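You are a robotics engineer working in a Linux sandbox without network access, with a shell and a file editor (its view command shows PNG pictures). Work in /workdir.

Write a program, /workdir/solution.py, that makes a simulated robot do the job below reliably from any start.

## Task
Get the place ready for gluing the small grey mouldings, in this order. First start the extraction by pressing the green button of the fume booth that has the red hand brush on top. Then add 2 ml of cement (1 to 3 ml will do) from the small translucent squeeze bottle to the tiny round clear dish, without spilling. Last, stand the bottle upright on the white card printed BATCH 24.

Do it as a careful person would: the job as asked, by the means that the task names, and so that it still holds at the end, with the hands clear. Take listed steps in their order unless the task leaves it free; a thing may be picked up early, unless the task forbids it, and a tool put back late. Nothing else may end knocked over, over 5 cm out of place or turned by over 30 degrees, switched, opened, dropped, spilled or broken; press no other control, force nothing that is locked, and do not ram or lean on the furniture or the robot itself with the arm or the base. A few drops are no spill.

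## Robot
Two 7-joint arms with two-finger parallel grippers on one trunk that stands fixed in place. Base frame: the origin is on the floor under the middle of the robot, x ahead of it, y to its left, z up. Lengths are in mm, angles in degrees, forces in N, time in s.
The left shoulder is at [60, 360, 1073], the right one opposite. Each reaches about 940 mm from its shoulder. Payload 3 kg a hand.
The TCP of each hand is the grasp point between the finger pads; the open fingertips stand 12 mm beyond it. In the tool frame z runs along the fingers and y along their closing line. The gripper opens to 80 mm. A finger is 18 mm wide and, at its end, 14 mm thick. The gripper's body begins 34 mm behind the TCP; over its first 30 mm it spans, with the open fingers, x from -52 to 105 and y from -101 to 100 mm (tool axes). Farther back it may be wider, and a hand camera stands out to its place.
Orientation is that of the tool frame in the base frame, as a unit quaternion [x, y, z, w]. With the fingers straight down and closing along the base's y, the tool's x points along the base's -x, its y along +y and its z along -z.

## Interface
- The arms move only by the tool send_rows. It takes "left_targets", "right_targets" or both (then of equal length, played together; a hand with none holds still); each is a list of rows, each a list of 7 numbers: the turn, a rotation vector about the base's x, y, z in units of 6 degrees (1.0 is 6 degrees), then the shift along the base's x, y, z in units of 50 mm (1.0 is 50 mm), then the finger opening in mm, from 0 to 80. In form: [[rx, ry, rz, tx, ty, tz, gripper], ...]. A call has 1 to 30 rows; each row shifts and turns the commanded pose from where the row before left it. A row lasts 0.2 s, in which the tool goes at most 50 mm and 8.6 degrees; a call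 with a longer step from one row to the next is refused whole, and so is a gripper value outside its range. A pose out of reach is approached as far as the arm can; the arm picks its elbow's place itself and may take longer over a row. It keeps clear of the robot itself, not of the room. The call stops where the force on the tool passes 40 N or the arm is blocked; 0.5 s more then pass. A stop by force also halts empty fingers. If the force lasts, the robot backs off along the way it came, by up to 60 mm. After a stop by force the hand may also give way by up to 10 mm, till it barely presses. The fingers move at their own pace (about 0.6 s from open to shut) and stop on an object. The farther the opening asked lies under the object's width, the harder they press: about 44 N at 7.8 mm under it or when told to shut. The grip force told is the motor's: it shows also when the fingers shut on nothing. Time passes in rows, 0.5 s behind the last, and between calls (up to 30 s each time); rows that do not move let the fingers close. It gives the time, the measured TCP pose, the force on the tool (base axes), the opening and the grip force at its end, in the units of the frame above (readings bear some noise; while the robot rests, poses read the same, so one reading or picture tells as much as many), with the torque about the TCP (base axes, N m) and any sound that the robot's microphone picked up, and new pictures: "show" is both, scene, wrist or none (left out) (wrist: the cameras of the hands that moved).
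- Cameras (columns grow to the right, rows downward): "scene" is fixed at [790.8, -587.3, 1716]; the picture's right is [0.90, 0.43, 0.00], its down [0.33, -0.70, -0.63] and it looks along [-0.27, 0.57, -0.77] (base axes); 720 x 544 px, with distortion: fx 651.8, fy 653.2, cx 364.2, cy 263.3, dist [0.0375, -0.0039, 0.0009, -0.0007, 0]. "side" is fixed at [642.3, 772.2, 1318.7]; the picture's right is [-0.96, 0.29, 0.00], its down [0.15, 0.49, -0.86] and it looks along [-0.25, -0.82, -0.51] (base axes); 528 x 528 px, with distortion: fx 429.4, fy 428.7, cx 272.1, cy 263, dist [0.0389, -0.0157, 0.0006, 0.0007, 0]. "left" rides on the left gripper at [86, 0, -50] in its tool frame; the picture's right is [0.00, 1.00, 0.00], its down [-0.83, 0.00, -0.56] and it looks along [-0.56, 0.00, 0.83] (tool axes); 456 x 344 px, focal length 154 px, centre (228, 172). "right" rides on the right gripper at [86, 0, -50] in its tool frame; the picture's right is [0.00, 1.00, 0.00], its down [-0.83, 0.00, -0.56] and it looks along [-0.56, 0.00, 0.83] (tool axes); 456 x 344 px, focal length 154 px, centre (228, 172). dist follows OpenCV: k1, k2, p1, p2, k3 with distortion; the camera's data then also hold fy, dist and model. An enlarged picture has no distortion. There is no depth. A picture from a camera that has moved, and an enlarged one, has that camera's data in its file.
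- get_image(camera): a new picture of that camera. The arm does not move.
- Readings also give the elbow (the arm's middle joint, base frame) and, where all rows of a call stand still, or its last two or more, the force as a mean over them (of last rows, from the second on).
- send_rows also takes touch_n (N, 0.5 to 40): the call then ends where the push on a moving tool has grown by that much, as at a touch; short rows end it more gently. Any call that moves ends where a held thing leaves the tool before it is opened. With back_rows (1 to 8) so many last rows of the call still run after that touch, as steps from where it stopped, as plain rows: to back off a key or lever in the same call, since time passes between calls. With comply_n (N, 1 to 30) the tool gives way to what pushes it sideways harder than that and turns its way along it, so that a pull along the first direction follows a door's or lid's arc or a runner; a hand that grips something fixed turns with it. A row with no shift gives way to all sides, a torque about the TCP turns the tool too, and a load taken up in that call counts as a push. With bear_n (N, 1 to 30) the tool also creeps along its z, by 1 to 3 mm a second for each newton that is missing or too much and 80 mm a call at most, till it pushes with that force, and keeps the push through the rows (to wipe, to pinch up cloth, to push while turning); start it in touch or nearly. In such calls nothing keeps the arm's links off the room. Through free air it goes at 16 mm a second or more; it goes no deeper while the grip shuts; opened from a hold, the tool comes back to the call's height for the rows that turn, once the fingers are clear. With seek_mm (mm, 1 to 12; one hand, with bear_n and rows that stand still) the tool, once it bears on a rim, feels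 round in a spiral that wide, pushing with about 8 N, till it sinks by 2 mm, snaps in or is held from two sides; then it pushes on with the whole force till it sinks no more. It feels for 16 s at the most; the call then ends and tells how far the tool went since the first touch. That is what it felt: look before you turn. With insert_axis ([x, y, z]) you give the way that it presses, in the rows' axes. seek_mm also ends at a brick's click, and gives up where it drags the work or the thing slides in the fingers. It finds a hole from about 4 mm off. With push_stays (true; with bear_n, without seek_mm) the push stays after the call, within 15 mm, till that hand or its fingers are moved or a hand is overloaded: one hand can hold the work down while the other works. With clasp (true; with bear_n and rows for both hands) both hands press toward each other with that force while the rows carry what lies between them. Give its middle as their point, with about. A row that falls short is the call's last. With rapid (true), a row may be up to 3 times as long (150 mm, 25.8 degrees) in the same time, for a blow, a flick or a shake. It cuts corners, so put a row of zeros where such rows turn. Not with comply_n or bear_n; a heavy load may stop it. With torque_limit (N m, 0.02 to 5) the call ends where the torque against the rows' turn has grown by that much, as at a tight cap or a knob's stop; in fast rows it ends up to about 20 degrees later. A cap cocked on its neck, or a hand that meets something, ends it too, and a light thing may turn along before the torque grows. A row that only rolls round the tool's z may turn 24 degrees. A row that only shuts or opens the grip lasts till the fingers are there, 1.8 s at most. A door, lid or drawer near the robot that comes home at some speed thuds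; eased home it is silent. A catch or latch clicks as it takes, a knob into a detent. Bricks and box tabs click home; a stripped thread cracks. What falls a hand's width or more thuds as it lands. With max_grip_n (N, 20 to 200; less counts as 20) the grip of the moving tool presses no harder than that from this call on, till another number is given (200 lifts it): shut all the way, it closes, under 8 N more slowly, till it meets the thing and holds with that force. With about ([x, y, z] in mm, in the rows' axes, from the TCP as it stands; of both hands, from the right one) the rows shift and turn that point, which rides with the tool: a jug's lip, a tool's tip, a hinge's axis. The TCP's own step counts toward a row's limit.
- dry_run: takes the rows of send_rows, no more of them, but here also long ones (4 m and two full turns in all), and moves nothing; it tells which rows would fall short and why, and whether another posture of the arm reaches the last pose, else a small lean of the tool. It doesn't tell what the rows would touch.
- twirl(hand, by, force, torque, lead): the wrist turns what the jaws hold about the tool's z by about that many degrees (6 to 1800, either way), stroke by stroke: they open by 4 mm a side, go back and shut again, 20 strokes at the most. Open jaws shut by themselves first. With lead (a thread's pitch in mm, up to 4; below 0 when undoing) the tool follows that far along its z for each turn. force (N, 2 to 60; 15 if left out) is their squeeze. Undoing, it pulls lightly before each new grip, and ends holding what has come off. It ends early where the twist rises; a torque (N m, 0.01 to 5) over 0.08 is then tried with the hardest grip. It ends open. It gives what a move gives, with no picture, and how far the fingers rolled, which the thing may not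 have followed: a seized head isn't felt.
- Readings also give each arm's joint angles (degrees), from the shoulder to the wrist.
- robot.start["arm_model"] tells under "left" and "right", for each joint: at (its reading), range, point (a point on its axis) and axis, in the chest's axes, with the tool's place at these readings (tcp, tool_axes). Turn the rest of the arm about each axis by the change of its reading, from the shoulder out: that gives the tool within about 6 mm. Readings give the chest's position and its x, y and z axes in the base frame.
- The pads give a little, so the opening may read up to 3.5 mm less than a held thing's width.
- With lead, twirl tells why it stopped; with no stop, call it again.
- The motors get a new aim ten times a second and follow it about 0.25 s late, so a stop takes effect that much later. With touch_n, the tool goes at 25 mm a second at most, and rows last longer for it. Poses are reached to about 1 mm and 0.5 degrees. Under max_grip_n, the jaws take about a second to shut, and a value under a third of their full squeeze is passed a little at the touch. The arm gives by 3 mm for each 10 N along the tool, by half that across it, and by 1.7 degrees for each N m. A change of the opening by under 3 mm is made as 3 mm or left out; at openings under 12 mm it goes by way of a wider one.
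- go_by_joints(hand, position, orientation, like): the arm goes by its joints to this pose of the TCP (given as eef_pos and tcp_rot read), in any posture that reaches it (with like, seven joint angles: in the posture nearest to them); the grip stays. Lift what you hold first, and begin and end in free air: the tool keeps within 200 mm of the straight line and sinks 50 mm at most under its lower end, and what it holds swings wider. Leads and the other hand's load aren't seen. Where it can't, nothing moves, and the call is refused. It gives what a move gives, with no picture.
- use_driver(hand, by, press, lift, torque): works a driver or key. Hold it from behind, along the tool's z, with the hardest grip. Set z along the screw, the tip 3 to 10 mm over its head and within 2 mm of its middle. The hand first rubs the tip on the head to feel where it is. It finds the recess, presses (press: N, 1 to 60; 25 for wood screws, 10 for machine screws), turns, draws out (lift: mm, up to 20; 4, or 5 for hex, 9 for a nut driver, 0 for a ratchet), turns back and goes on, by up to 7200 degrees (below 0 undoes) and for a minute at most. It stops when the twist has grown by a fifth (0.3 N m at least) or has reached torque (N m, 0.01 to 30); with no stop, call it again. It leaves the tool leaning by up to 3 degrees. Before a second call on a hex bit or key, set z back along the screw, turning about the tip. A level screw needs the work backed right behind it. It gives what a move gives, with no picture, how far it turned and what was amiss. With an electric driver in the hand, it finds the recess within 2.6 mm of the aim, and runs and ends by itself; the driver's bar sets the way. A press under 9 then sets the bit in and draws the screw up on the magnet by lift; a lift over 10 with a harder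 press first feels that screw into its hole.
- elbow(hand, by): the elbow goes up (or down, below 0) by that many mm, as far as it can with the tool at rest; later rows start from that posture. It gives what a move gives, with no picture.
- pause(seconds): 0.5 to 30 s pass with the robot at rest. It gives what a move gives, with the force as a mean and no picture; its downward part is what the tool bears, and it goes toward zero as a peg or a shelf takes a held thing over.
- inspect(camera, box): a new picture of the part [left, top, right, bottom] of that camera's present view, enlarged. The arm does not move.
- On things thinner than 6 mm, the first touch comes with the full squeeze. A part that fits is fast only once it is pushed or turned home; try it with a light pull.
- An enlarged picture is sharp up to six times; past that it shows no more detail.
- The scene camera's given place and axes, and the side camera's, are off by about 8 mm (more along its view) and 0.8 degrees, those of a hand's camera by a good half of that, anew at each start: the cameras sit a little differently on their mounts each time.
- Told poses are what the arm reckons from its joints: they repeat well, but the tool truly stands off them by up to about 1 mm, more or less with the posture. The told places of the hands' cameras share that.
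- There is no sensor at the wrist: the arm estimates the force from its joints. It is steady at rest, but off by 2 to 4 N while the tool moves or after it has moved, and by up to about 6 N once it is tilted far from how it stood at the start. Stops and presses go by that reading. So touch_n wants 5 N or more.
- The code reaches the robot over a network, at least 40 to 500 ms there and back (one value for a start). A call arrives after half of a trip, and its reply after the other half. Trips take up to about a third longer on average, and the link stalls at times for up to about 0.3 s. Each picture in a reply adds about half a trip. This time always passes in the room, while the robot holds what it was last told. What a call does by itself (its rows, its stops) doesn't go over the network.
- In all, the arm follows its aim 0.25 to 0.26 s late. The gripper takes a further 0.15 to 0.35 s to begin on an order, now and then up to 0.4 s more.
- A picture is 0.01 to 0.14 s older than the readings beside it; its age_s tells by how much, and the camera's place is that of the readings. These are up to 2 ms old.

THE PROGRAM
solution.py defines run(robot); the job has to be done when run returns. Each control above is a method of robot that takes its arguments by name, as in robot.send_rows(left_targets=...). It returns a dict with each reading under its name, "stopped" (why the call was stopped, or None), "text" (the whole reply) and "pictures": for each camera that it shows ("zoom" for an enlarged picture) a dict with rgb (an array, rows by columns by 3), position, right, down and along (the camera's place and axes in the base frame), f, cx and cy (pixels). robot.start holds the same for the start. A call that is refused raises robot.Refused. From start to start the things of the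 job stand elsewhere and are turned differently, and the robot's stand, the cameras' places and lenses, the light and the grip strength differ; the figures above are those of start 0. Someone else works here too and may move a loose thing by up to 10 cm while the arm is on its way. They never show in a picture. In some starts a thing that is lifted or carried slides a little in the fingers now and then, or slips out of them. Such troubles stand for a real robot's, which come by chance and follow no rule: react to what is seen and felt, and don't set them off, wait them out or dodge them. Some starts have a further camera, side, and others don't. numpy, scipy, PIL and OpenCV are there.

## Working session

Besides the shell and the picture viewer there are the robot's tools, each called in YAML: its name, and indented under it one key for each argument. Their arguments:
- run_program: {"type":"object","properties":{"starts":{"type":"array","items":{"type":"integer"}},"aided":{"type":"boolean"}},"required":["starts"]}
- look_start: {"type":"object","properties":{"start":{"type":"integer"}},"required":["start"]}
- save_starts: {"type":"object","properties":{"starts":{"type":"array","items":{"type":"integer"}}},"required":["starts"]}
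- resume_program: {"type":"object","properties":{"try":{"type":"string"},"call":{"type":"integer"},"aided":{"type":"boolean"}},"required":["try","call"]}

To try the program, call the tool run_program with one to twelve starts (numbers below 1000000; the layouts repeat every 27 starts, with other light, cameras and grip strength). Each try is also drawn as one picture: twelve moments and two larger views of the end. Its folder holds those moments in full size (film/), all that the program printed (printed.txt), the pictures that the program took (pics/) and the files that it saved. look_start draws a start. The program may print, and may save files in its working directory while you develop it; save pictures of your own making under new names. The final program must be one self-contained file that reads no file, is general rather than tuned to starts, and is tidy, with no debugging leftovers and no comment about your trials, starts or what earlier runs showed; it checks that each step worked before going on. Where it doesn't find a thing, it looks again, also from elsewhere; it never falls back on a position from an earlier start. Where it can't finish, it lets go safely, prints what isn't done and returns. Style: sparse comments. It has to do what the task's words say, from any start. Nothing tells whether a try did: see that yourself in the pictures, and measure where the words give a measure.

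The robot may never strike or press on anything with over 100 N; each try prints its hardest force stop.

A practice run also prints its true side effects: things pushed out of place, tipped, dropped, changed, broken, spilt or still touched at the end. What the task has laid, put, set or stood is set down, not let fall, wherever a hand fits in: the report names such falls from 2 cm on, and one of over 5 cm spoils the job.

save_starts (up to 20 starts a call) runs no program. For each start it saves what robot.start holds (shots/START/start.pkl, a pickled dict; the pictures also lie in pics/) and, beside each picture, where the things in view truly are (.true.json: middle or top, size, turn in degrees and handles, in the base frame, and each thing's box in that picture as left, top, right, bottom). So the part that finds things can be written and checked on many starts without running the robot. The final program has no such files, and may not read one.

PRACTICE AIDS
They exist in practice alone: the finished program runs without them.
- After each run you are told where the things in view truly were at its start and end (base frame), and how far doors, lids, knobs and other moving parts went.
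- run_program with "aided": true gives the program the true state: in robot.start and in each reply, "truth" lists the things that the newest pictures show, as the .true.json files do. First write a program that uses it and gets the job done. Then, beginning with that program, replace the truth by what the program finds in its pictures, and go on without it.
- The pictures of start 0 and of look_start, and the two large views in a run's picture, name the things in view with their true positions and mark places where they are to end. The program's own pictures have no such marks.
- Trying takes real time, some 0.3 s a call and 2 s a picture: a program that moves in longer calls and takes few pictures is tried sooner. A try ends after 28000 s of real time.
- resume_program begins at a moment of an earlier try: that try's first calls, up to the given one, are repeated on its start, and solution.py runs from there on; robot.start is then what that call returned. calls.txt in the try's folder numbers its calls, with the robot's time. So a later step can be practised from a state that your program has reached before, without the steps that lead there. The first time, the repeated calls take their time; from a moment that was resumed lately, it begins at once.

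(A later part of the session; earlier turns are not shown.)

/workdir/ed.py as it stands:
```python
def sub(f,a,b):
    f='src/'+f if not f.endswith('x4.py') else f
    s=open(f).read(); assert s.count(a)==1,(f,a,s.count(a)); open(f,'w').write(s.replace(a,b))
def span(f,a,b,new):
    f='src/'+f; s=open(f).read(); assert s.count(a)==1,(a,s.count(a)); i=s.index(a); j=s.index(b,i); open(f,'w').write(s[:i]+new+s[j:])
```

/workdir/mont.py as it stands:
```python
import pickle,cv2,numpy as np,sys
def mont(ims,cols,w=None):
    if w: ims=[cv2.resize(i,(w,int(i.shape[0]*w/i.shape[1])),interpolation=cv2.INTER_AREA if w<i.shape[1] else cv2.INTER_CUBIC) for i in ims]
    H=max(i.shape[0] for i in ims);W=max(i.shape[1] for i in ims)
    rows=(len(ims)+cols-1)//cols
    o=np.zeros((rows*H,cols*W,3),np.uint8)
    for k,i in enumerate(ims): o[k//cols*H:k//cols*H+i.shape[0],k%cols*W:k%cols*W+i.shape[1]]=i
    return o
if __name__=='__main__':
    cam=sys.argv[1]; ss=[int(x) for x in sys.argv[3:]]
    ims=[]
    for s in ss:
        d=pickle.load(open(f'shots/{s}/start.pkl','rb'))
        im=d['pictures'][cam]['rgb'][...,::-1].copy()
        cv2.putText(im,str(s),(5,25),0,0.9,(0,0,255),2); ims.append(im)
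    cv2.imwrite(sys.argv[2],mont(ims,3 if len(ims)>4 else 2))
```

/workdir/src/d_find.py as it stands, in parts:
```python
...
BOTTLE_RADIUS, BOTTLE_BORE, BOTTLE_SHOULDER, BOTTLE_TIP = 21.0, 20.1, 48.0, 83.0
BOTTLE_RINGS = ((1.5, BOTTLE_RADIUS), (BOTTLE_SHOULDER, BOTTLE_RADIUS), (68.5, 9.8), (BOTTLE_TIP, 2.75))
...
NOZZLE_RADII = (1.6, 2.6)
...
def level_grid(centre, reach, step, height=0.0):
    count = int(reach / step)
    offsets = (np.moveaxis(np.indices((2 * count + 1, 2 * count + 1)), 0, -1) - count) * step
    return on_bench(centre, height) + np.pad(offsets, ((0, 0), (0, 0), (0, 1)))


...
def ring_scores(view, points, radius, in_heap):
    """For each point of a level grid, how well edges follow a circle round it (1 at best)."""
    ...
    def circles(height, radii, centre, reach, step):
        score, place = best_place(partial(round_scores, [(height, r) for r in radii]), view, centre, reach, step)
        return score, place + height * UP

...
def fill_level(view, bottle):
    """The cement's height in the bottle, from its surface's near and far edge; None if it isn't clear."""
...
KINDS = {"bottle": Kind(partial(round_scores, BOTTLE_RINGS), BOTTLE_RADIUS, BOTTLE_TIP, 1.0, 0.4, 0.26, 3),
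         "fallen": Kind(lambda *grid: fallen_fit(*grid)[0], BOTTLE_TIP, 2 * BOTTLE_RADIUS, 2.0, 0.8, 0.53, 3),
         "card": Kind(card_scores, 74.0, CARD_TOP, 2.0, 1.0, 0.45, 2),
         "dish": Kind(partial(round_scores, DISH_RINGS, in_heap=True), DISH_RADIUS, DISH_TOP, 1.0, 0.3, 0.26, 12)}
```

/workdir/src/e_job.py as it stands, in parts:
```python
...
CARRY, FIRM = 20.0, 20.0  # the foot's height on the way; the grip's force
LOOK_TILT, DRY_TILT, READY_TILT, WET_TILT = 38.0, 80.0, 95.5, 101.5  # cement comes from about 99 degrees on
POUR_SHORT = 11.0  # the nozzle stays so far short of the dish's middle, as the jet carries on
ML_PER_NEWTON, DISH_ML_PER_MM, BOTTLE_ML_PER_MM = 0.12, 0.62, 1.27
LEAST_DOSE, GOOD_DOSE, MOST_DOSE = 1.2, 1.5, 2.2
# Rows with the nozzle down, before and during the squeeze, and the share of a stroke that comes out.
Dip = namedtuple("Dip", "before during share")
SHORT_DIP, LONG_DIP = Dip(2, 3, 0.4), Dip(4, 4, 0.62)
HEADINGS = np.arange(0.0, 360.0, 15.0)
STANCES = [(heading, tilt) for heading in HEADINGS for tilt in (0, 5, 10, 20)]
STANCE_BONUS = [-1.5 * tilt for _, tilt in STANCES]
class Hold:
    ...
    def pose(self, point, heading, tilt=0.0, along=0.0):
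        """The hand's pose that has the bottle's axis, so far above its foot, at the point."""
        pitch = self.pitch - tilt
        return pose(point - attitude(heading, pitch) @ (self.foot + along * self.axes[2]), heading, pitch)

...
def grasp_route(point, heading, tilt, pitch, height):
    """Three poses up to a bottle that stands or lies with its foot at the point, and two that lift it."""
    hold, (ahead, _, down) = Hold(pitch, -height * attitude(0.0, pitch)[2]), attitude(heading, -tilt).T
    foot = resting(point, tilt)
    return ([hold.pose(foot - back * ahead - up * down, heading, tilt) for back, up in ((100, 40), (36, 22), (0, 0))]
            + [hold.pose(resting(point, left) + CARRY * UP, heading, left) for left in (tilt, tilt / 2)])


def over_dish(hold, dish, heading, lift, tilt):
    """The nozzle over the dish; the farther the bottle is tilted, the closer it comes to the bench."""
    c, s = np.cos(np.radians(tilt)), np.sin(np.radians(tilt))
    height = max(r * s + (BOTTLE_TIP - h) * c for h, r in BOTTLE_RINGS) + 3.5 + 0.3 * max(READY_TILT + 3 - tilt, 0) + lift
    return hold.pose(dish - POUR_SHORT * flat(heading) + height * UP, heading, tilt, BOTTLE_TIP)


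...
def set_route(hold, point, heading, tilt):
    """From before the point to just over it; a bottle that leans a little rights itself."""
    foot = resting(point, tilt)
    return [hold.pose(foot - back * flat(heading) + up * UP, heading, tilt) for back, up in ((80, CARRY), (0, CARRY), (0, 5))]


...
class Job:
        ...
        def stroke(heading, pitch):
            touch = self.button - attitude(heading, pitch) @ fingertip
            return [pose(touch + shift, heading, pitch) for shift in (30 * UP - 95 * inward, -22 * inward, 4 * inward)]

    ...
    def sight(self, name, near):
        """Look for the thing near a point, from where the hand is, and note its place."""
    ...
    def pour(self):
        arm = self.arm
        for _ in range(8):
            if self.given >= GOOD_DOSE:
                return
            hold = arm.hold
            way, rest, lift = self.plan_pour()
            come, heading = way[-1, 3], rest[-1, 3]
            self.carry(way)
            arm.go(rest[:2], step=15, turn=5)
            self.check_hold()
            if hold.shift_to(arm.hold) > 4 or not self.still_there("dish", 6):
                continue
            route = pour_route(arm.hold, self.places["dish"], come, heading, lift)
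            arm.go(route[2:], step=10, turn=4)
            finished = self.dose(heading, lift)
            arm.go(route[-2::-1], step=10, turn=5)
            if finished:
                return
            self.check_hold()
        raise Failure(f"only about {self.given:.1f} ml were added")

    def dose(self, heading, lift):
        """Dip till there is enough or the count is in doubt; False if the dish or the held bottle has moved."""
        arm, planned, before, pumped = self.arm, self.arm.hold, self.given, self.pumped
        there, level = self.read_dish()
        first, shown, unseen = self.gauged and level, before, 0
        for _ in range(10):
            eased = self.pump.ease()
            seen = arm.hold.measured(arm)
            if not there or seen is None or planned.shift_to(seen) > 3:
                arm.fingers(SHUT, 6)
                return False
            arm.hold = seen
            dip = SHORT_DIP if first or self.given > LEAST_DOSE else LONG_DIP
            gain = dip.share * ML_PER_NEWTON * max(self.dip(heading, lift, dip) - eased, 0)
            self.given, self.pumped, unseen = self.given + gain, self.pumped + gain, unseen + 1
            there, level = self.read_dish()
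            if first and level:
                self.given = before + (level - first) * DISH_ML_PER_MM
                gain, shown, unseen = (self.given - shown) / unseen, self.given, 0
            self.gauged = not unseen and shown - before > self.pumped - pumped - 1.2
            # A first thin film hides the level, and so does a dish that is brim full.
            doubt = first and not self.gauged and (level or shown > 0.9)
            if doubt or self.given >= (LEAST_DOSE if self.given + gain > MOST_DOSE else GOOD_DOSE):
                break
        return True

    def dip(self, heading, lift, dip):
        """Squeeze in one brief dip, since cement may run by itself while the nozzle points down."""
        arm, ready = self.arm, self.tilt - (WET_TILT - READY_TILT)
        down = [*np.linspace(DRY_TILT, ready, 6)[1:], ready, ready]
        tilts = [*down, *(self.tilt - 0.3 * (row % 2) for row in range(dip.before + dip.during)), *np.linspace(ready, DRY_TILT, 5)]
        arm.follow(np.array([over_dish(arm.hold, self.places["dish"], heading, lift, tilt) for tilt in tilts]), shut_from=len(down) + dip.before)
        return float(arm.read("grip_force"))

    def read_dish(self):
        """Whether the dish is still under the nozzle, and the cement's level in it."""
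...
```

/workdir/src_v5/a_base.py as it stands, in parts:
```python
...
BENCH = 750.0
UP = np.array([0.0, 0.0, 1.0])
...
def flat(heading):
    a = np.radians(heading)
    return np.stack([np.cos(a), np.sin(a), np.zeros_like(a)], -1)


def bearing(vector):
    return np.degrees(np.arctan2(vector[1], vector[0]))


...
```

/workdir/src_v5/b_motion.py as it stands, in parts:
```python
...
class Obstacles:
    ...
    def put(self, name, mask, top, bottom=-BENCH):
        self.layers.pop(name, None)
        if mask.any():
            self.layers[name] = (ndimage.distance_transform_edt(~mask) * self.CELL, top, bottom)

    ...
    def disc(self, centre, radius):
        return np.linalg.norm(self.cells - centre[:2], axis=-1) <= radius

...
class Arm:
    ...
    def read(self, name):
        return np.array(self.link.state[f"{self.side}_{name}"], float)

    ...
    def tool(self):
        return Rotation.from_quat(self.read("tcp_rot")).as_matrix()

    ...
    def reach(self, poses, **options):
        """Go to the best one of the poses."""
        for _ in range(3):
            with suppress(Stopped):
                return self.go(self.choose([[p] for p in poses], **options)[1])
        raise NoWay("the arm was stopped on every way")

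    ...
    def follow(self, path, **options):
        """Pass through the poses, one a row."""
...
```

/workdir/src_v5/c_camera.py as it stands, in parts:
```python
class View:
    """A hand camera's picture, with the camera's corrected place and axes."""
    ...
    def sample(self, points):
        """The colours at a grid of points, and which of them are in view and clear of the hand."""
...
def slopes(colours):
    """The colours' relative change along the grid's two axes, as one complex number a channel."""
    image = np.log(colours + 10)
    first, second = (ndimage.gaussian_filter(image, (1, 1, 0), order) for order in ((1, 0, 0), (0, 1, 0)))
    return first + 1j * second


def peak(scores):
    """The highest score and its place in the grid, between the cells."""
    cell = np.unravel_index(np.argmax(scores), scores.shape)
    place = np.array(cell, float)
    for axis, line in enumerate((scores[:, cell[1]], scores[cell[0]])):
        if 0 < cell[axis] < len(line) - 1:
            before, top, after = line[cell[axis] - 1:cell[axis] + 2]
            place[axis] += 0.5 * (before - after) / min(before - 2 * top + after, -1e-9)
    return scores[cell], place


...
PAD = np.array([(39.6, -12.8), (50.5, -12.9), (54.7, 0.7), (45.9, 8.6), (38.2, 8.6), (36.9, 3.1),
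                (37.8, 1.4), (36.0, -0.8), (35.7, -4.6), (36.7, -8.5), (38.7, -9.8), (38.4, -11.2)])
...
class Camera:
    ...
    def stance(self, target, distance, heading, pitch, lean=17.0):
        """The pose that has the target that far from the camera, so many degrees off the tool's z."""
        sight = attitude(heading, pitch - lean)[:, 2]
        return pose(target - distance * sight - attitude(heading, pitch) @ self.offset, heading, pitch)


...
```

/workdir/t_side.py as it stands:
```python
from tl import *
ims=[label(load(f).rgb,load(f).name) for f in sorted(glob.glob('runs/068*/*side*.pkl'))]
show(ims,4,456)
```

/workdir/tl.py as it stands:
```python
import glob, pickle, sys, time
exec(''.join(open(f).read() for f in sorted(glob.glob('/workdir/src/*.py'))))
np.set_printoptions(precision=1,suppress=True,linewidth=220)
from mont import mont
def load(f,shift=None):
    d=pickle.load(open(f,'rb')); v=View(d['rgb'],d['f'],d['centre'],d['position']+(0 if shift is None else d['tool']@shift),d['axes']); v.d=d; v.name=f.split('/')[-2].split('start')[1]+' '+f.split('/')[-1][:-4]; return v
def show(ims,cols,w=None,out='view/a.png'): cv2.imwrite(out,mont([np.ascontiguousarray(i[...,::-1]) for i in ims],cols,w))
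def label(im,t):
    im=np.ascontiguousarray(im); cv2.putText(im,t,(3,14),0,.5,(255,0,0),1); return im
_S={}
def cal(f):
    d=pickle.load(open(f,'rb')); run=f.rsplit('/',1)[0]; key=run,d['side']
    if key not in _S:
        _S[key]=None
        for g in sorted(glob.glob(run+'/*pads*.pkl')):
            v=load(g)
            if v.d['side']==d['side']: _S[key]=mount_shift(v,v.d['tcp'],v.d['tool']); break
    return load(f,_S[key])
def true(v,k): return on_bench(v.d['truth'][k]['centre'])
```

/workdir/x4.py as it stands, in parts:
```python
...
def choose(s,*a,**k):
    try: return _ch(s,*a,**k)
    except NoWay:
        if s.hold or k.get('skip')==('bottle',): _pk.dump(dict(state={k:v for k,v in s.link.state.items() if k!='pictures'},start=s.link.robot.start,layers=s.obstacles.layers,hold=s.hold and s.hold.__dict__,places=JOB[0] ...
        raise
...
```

View /workdir/view/a.png

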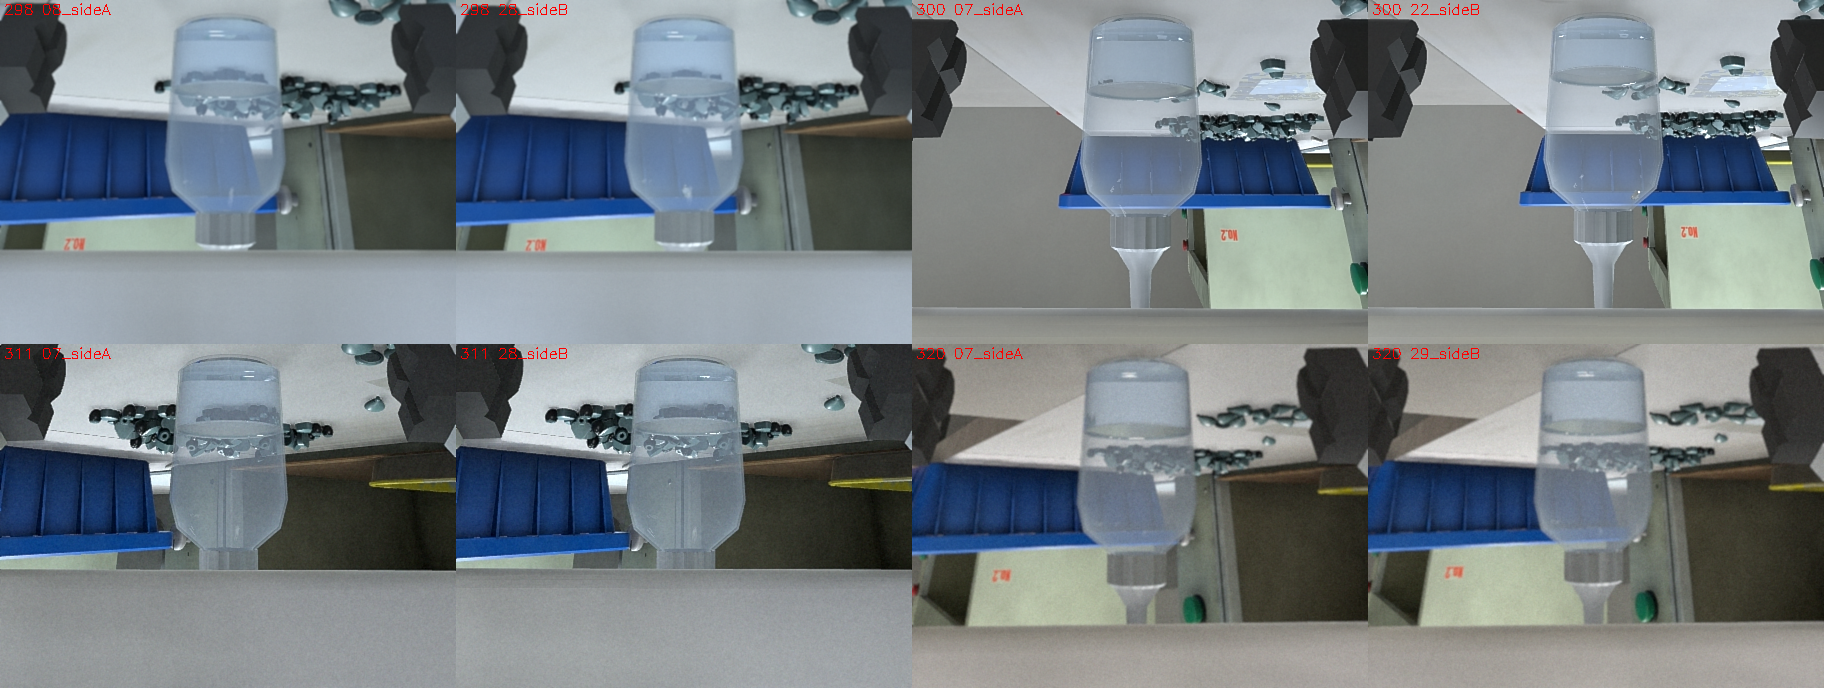

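```bash
cd /workdir && cat > t_side2.py <<'EOF'
from tl import *
def prof(v,c,R,H,A=np.arange(-40,40,1.)):
    w=c+R*flat(bearing(v.position-c)+A); col=v.sample(w+H[:,None,None]*UP)[0]; return col
ims=[]
H=np.arange(-4,34,.05)
for f in sorted(glob.glob(sys.argv[1]+'*/*side*.pkl')):
    v=load(f); c=v.d['place']; col=prof(v,c,20.5,H)
    p=np.median(np.log(col+10),1)
    im=cv2.resize(np.clip((col-col.min())/np.ptp(col)*255,0,255).astype(np.uint8)[::-1],(220,len(H)))
    d=ndimage.gaussian_filter1d(p,5,axis=0,order=1)
    for k,cl in enumerate(((255,0,0),(0,160,0),(0,0,255))):
        cv2.polylines(im,[np.int32(np.c_[110+d[:,k]*15000,len(H)-1-np.arange(len(H))])],False,cl,1)
    for h in range(0,34,5): cv2.putText(im,str(h),(0,int(len(H)-1-(h+4)/.05)),0,.4,(255,255,0))
    ims.append(label(im,v.name))
show(ims,8,220)
EOF
python t_side2.py runs/068
```

```text
(no output)
```

View /workdir/view/a.png

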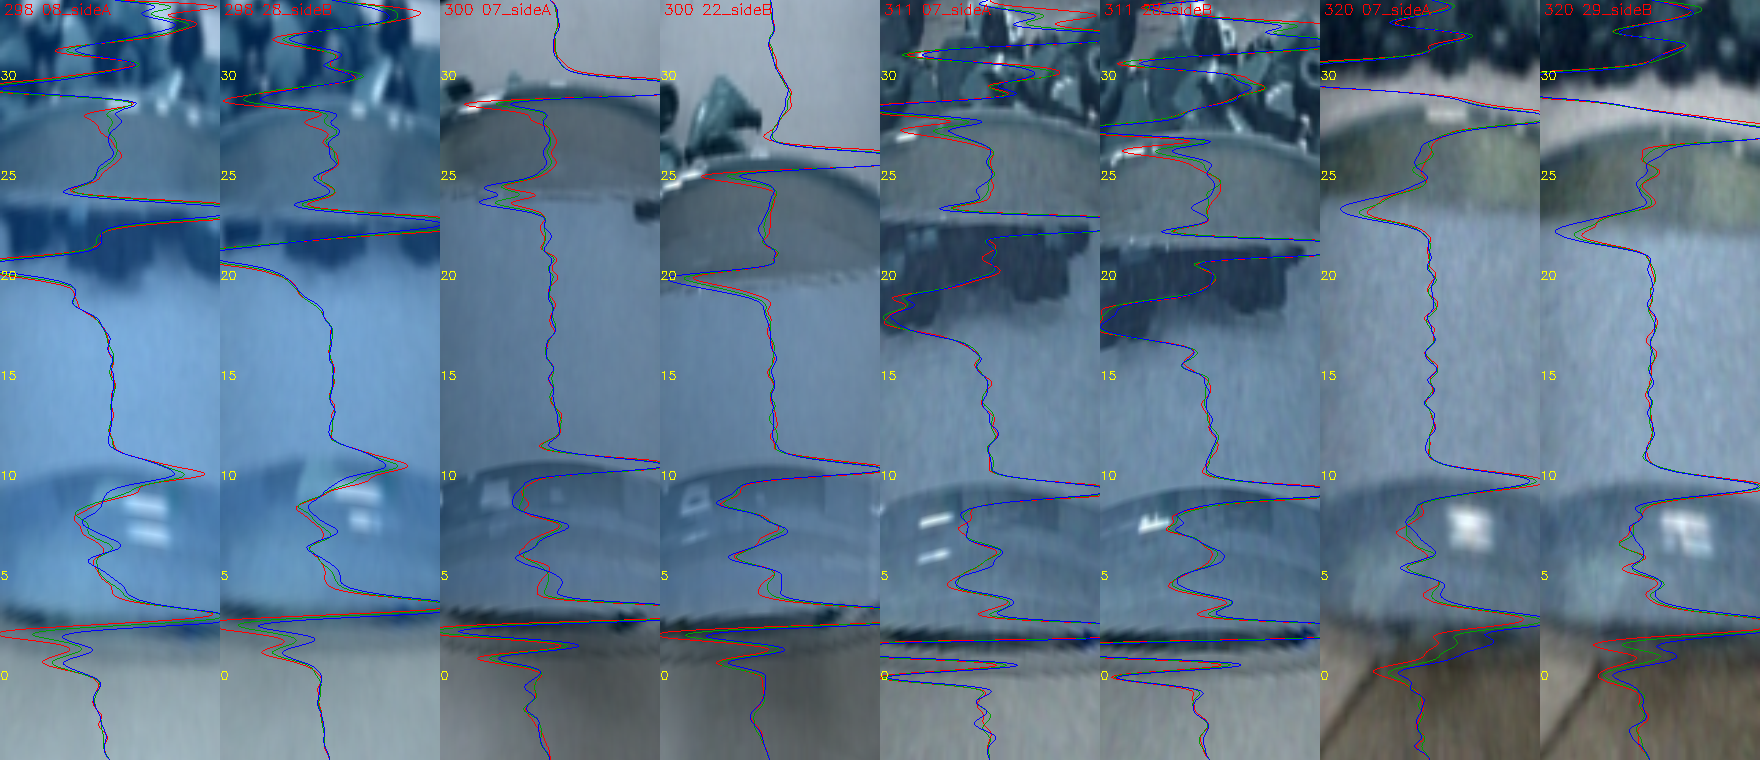

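```bash
cd /workdir; cp -r src src_v6; cp e.py e13.py; cat ed.py; cat > p.py <<'EOF'
from ed import *
sub('e_job.py','''ML_PER_NEWTON, DISH_ML_PER_MM, BOTTLE_ML_PER_MM = 0.12, 0.62, 1.27
LEAST_DOSE, GOOD_DOSE, MOST_DOSE = 1.2, 1.5, 2.2
# Rows with the nozzle down, before and during the squeeze, and the share of a stroke that comes out.
Dip = namedtuple("Dip", "before during share")
SHORT_DIP, LONG_DIP = Dip(2, 3, 0.4), Dip(4, 4, 0.62)
''','''DISH_ML_PER_MM, BOTTLE_ML_PER_MM = 0.73, 1.5
DOSE, LEAST_DOSE = 2.0, 1.2
BLIND_DOSE = 1.6  # where mouldings hide the dish's level, they may also take up room in it
Dip = namedtuple("Dip", "before during ml_per_newton")  # rows with the nozzle down, before and during the squeeze
SHORT_DIP, LONG_DIP = Dip(2, 3, 0.056), Dip(4, 4, 0.068)
''')
sub('e_job.py','''            if self.given >= GOOD_DOSE:
                return
            hold = arm.hold''','''            if self.given >= BLIND_DOSE:
                return
            hold = arm.hold''')
sub('e_job.py','''        first, shown, unseen = self.gauged and level, before, 0
''','''        first, shown, unseen = self.gauged and level, before, 0
        dip, goal = (SHORT_DIP, DOSE) if first else (LONG_DIP, BLIND_DOSE)
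''')
sub('e_job.py','''            dip = SHORT_DIP if first or self.given > LEAST_DOSE else LONG_DIP
            gain = dip.share * ML_PER_NEWTON * max(''','''            gain = dip.ml_per_newton * max(''')
sub('e_job.py','self.pumped - pumped - 1.2','self.pumped - pumped - 1.4')
sub('e_job.py','''(level or shown > 0.9)
            if doubt or self.given >= (LEAST_DOSE if self.given + gain > MOST_DOSE else GOOD_DOSE):''','''(level or shown > 1.05)
            if doubt or self.given >= max(goal - gain / 2, LEAST_DOSE):''')
EOF
python p.py; awk 'length>120{print FILENAME":"FNR": "length}' src/*.py | wc -l;  awk 'length>120{print FILENAME":"FNR": "$0}' src/*.py
```

```text
def sub(f,a,b):
    f='src/'+f if not f.endswith('x4.py') else f
    s=open(f).read(); assert s.count(a)==1,(f,a,s.count(a)); open(f,'w').write(s.replace(a,b))
def span(f,a,b,new):
    f='src/'+f; s=open(f).read(); assert s.count(a)==1,(a,s.count(a)); i=s.index(a); j=s.index(b,i); open(f,'w').write(s[:i]+new+s[j:])
20
src/b_motion.py:125:         fingers = [(x, side * (opening / 2 + y), z, 0) for x in (-10, 10) for side in (-1, 1) for y in (-6, 16) for z in (12, -15)]
src/c_camera.py:70:     shape = cv2.fillPoly(np.zeros((121, 121), np.uint8), [np.int32(16 * ((PAD - middle) / step + 60))], 255, cv2.LINE_AA, 4)
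src/c_camera.py:98:         return View(picture["rgb"], picture["f"], centre, self.arm.read("eef_pos") + tool @ self.offset, self.axes @ tool.T)
src/d_find.py:83:     return ndimage.binary_dilation(ndimage.gaussian_filter(green - bench, 0.5 / step) > 0.15, iterations=max(1, round(1 / step)))
src/d_find.py:107:     return np.mean([ring_scores(view, level_grid(centre, reach, step, height), radius, in_heap) for height, radius in rings], 0)
src/d_find.py:116:         shape = cv2.fillPoly(np.zeros((2 * span + 1,) * 2, np.uint8), [np.int32(16 * (turned / step + span))], 255, cv2.LINE_AA, 4)
src/d_find.py:155:         return max((circles(near[2] - BENCH + rise, NOZZLE_RADII, near, reach, step) for rise in rises), key=lambda f: f[0])
src/e_job.py:96:     height = max(r * s + (BOTTLE_TIP - h) * c for h, r in BOTTLE_RINGS) + 3.5 + 0.3 * max(READY_TILT + 3 - tilt, 0) + lift
src/e_job.py:110:     return [hold.pose(foot - back * flat(heading) + up * UP, heading, tilt) for back, up in ((80, CARRY), (0, CARRY), (0, 5))]
src/e_job.py:125:         self.obstacles.put("robot", (cells[..., 0] < shoulder[0] + 100) & (np.abs(cells[..., 1]) < shoulder[1] + 100), 390)
src/e_job.py:200:             _, way, _ = arm.choose([stroke(self.facing + turn, pitch) for turn, pitch in options], bonus, skip=("booth", "lintel"))
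src/e_job.py:262:                 arm.reach([arm.camera.stance(guess, 200 + kind.top, heading, pitch) for heading in HEADINGS[::2] for pitch in (30, 12)])
src/e_job.py:311:         self.obstacles.put(name, self.obstacles.disc(place, KINDS[name].radius + 2) & (name != "card"), KINDS[name].top + 1)
src/e_job.py:384:             index, way, _ = arm.choose([grasp_route(self.places["bottle"], *grip) for grip in grips], bonus, skip=("bottle",))
src/e_job.py:420:         index, way, _ = arm.choose([set_route(arm.hold, spot, *option)[1:] for option in STANCES], STANCE_BONUS, carry_leads, ["clutter"])
src/e_job.py:434:         first, *backs = (arm.pose + [*(up * UP - back * flat(heading)), 0, 0] for back, up in ((36, 22), (100, 40), (70, 70), (40, 110)))
src/e_job.py:475:         fill = self.fill and self.sight("bottle", self.places["bottle"]) and fill_level(self.view, self.places["bottle"])
src/e_job.py:483:             options = [(heading + swing, heading, lift) for heading in range(0, 360, step) for swing in swings for lift in lifts]
src/e_job.py:545:         tilts = [*down, *(self.tilt - 0.3 * (row % 2) for row in range(dip.before + dip.during)), *np.linspace(ready, DRY_TILT, 5)]
src/e_job.py:546:         arm.follow(np.array([over_dish(arm.hold, self.places["dish"], heading, lift, tilt) for tilt in tilts]), shut_from=len(down) + dip.before)
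```

```bash
cd /workdir && cat > p.py <<'EOF'
from ed import *
sub('b_motion.py','''        fingers = [(x, side * (opening / 2 + y), z, 0) for x in (-10, 10) for side in (-1, 1) for y in (-6, 16) for z in (12, -15)]
''','''        fingers = [(x, side * (opening / 2 + y), z, 0)
                   for x in (-10, 10) for side in (-1, 1) for y in (-6, 16) for z in (12, -15)]
''')
sub('c_camera.py','''def peak(scores):''','''def polygon(corners, span):
    """A filled polygon on a grid that reaches so many cells from its middle."""
    blank = np.zeros((2 * span + 1, 2 * span + 1), np.uint8)
    return cv2.fillPoly(blank, [np.int32(16 * (corners + span))], 255, cv2.LINE_AA, 4).T[..., None]


def peak(scores):''')
sub('c_camera.py','''    shape = cv2.fillPoly(np.zeros((121, 121), np.uint8), [np.int32(16 * ((PAD - middle) / step + 60))], 255, cv2.LINE_AA, 4)
    outline = slopes(300.0 - shape.T[..., None])[..., 0]
''','''    outline = slopes(300.0 - polygon((PAD - middle) / step, 60))[..., 0]
''')
sub('c_camera.py','''        return View(picture["rgb"], picture["f"], centre, self.arm.read("eef_pos") + tool @ self.offset, self.axes @ tool.T)
''','''        position = self.arm.read("eef_pos") + tool @ self.offset
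        return View(picture["rgb"], picture["f"], centre, position, self.axes @ tool.T)
''')
sub('d_find.py','''    return ndimage.binary_dilation(ndimage.gaussian_filter(green - bench, 0.5 / step) > 0.15, iterations=max(1, round(1 / step)))
''','''    mask = ndimage.gaussian_filter(green - bench, 0.5 / step) > 0.15
    return ndimage.binary_dilation(mask, iterations=max(1, round(1 / step)))
''')
sub('d_find.py','''    return np.mean([ring_scores(view, level_grid(centre, reach, step, height), radius, in_heap) for height, radius in rings], 0)
''','''    return np.mean([ring_scores(view, level_grid(centre, reach, step, height), radius, in_heap)
                    for height, radius in rings], 0)
''')
sub('d_find.py','''        shape = cv2.fillPoly(np.zeros((2 * span + 1,) * 2, np.uint8), [np.int32(16 * (turned / step + span))], 255, cv2.LINE_AA, 4)
        outline = slopes(shape.T[..., None] + 1e3)[..., 0]
''','''        outline = slopes(polygon(turned / step, span) + 1e3)[..., 0]
''')
sub('d_find.py','''        return max((circles(near[2] - BENCH + rise, NOZZLE_RADII, near, reach, step) for rise in rises), key=lambda f: f[0])
''','''        fits = [circles(near[2] - BENCH + rise, NOZZLE_RADII, near, reach, step) for rise in rises]
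        return max(fits, key=lambda fit: fit[0])
''')
sub('d_find.py','key=lambda f: f[0])','key=lambda fit: fit[0])')
sub('e_job.py','''    height = max(r * s + (BOTTLE_TIP - h) * c for h, r in BOTTLE_RINGS) + 3.5 + 0.3 * max(READY_TILT + 3 - tilt, 0) + lift
    return hold.pose(dish - POUR_SHORT * flat(heading) + height * UP, heading, tilt, BOTTLE_TIP)
''','''    resting_height = max(r * s + (BOTTLE_TIP - h) * c for h, r in BOTTLE_RINGS)
    height = resting_height + 3.5 + 0.3 * max(READY_TILT + 3 - tilt, 0) + lift
    return hold.pose(dish - POUR_SHORT * flat(heading) + height * UP, heading, tilt, BOTTLE_TIP)
''')
sub('e_job.py','''    return [hold.pose(foot - back * flat(heading) + up * UP, heading, tilt) for back, up in ((80, CARRY), (0, CARRY), (0, 5))]
''','''    return [hold.pose(foot - back * flat(heading) + up * UP, heading, tilt)
            for back, up in ((80, CARRY), (0, CARRY), (0, 5))]
''')
sub('e_job.py','''        self.obstacles.put("robot", (cells[..., 0] < shoulder[0] + 100) & (np.abs(cells[..., 1]) < shoulder[1] + 100), 390)
''','''        trunk = (cells[..., 0] < shoulder[0] + 100) & (np.abs(cells[..., 1]) < shoulder[1] + 100)
        self.obstacles.put("robot", trunk, 390)
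''')
sub('e_job.py','''            _, way, _ = arm.choose([stroke(self.facing + turn, pitch) for turn, pitch in options], bonus, skip=("booth", "lintel"))
''','''            plans = [stroke(self.facing + turn, pitch) for turn, pitch in options]
            _, way, _ = arm.choose(plans, bonus, skip=("booth", "lintel"))
''')
sub('e_job.py','''                arm.reach([arm.camera.stance(guess, 200 + kind.top, heading, pitch) for heading in HEADINGS[::2] for pitch in (30, 12)])
''','''                arm.reach([arm.camera.stance(guess, 200 + kind.top, heading, pitch)
                           for heading in HEADINGS[::2] for pitch in (30, 12)])
''')
sub('e_job.py','''        self.obstacles.put(name, self.obstacles.disc(place, KINDS[name].radius + 2) & (name != "card"), KINDS[name].top + 1)
''','''        if name != "card":
            self.obstacles.put(name, self.obstacles.disc(place, KINDS[name].radius + 2), KINDS[name].top + 1)
''')
sub('e_job.py','''            index, way, _ = arm.choose([grasp_route(self.places["bottle"], *grip) for grip in grips], bonus, skip=("bottle",))
''','''            plans = [grasp_route(self.places["bottle"], *grip) for grip in grips]
            index, way, _ = arm.choose(plans, bonus, skip=("bottle",))
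''')
sub('e_job.py','''        index, way, _ = arm.choose([set_route(arm.hold, spot, *option)[1:] for option in STANCES], STANCE_BONUS, carry_leads, ["clutter"])
''','''        plans = [set_route(arm.hold, spot, *option)[1:] for option in STANCES]
        index, way, _ = arm.choose(plans, STANCE_BONUS, carry_leads, skip=("clutter",))
''')
sub('e_job.py','''        first, *backs = (arm.pose + [*(up * UP - back * flat(heading)), 0, 0] for back, up in ((36, 22), (100, 40), (70, 70), (40, 110)))
''','''        first, *backs = (arm.pose + [*(up * UP - back * flat(heading)), 0, 0]
                         for back, up in ((36, 22), (100, 40), (70, 70), (40, 110)))
''')
sub('e_job.py','''        fill = self.fill and self.sight("bottle", self.places["bottle"]) and fill_level(self.view, self.places["bottle"])
''','''        seen = self.fill and self.sight("bottle", self.places["bottle"])
        fill = seen and fill_level(self.view, self.places["bottle"])
''')
sub('e_job.py','''            options = [(heading + swing, heading, lift) for heading in range(0, 360, step) for swing in swings for lift in lifts]
''','''            options = [(heading + swing, heading, lift)
                       for heading in range(0, 360, step) for swing in swings for lift in lifts]
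''')
span('e_job.py','''        tilts = [*down, *(self.tilt''','''        return float(arm.read("grip_force"))

    def read_dish''','''        wet = [self.tilt - 0.3 * (row % 2) for row in range(dip.before + dip.during)]
        path = [over_dish(arm.hold, self.places["dish"], heading, lift, tilt)
                for tilt in (*down, *wet, *np.linspace(ready, DRY_TILT, 5))]
        arm.follow(np.array(path), shut_from=len(down) + dip.before)
''')
EOF
python p.py; awk 'length>120{print FILENAME":"FNR": "$0}' src/*.py; python build.py dev.py x4.py && python -c "import solution"
```

```text
(no output)
```

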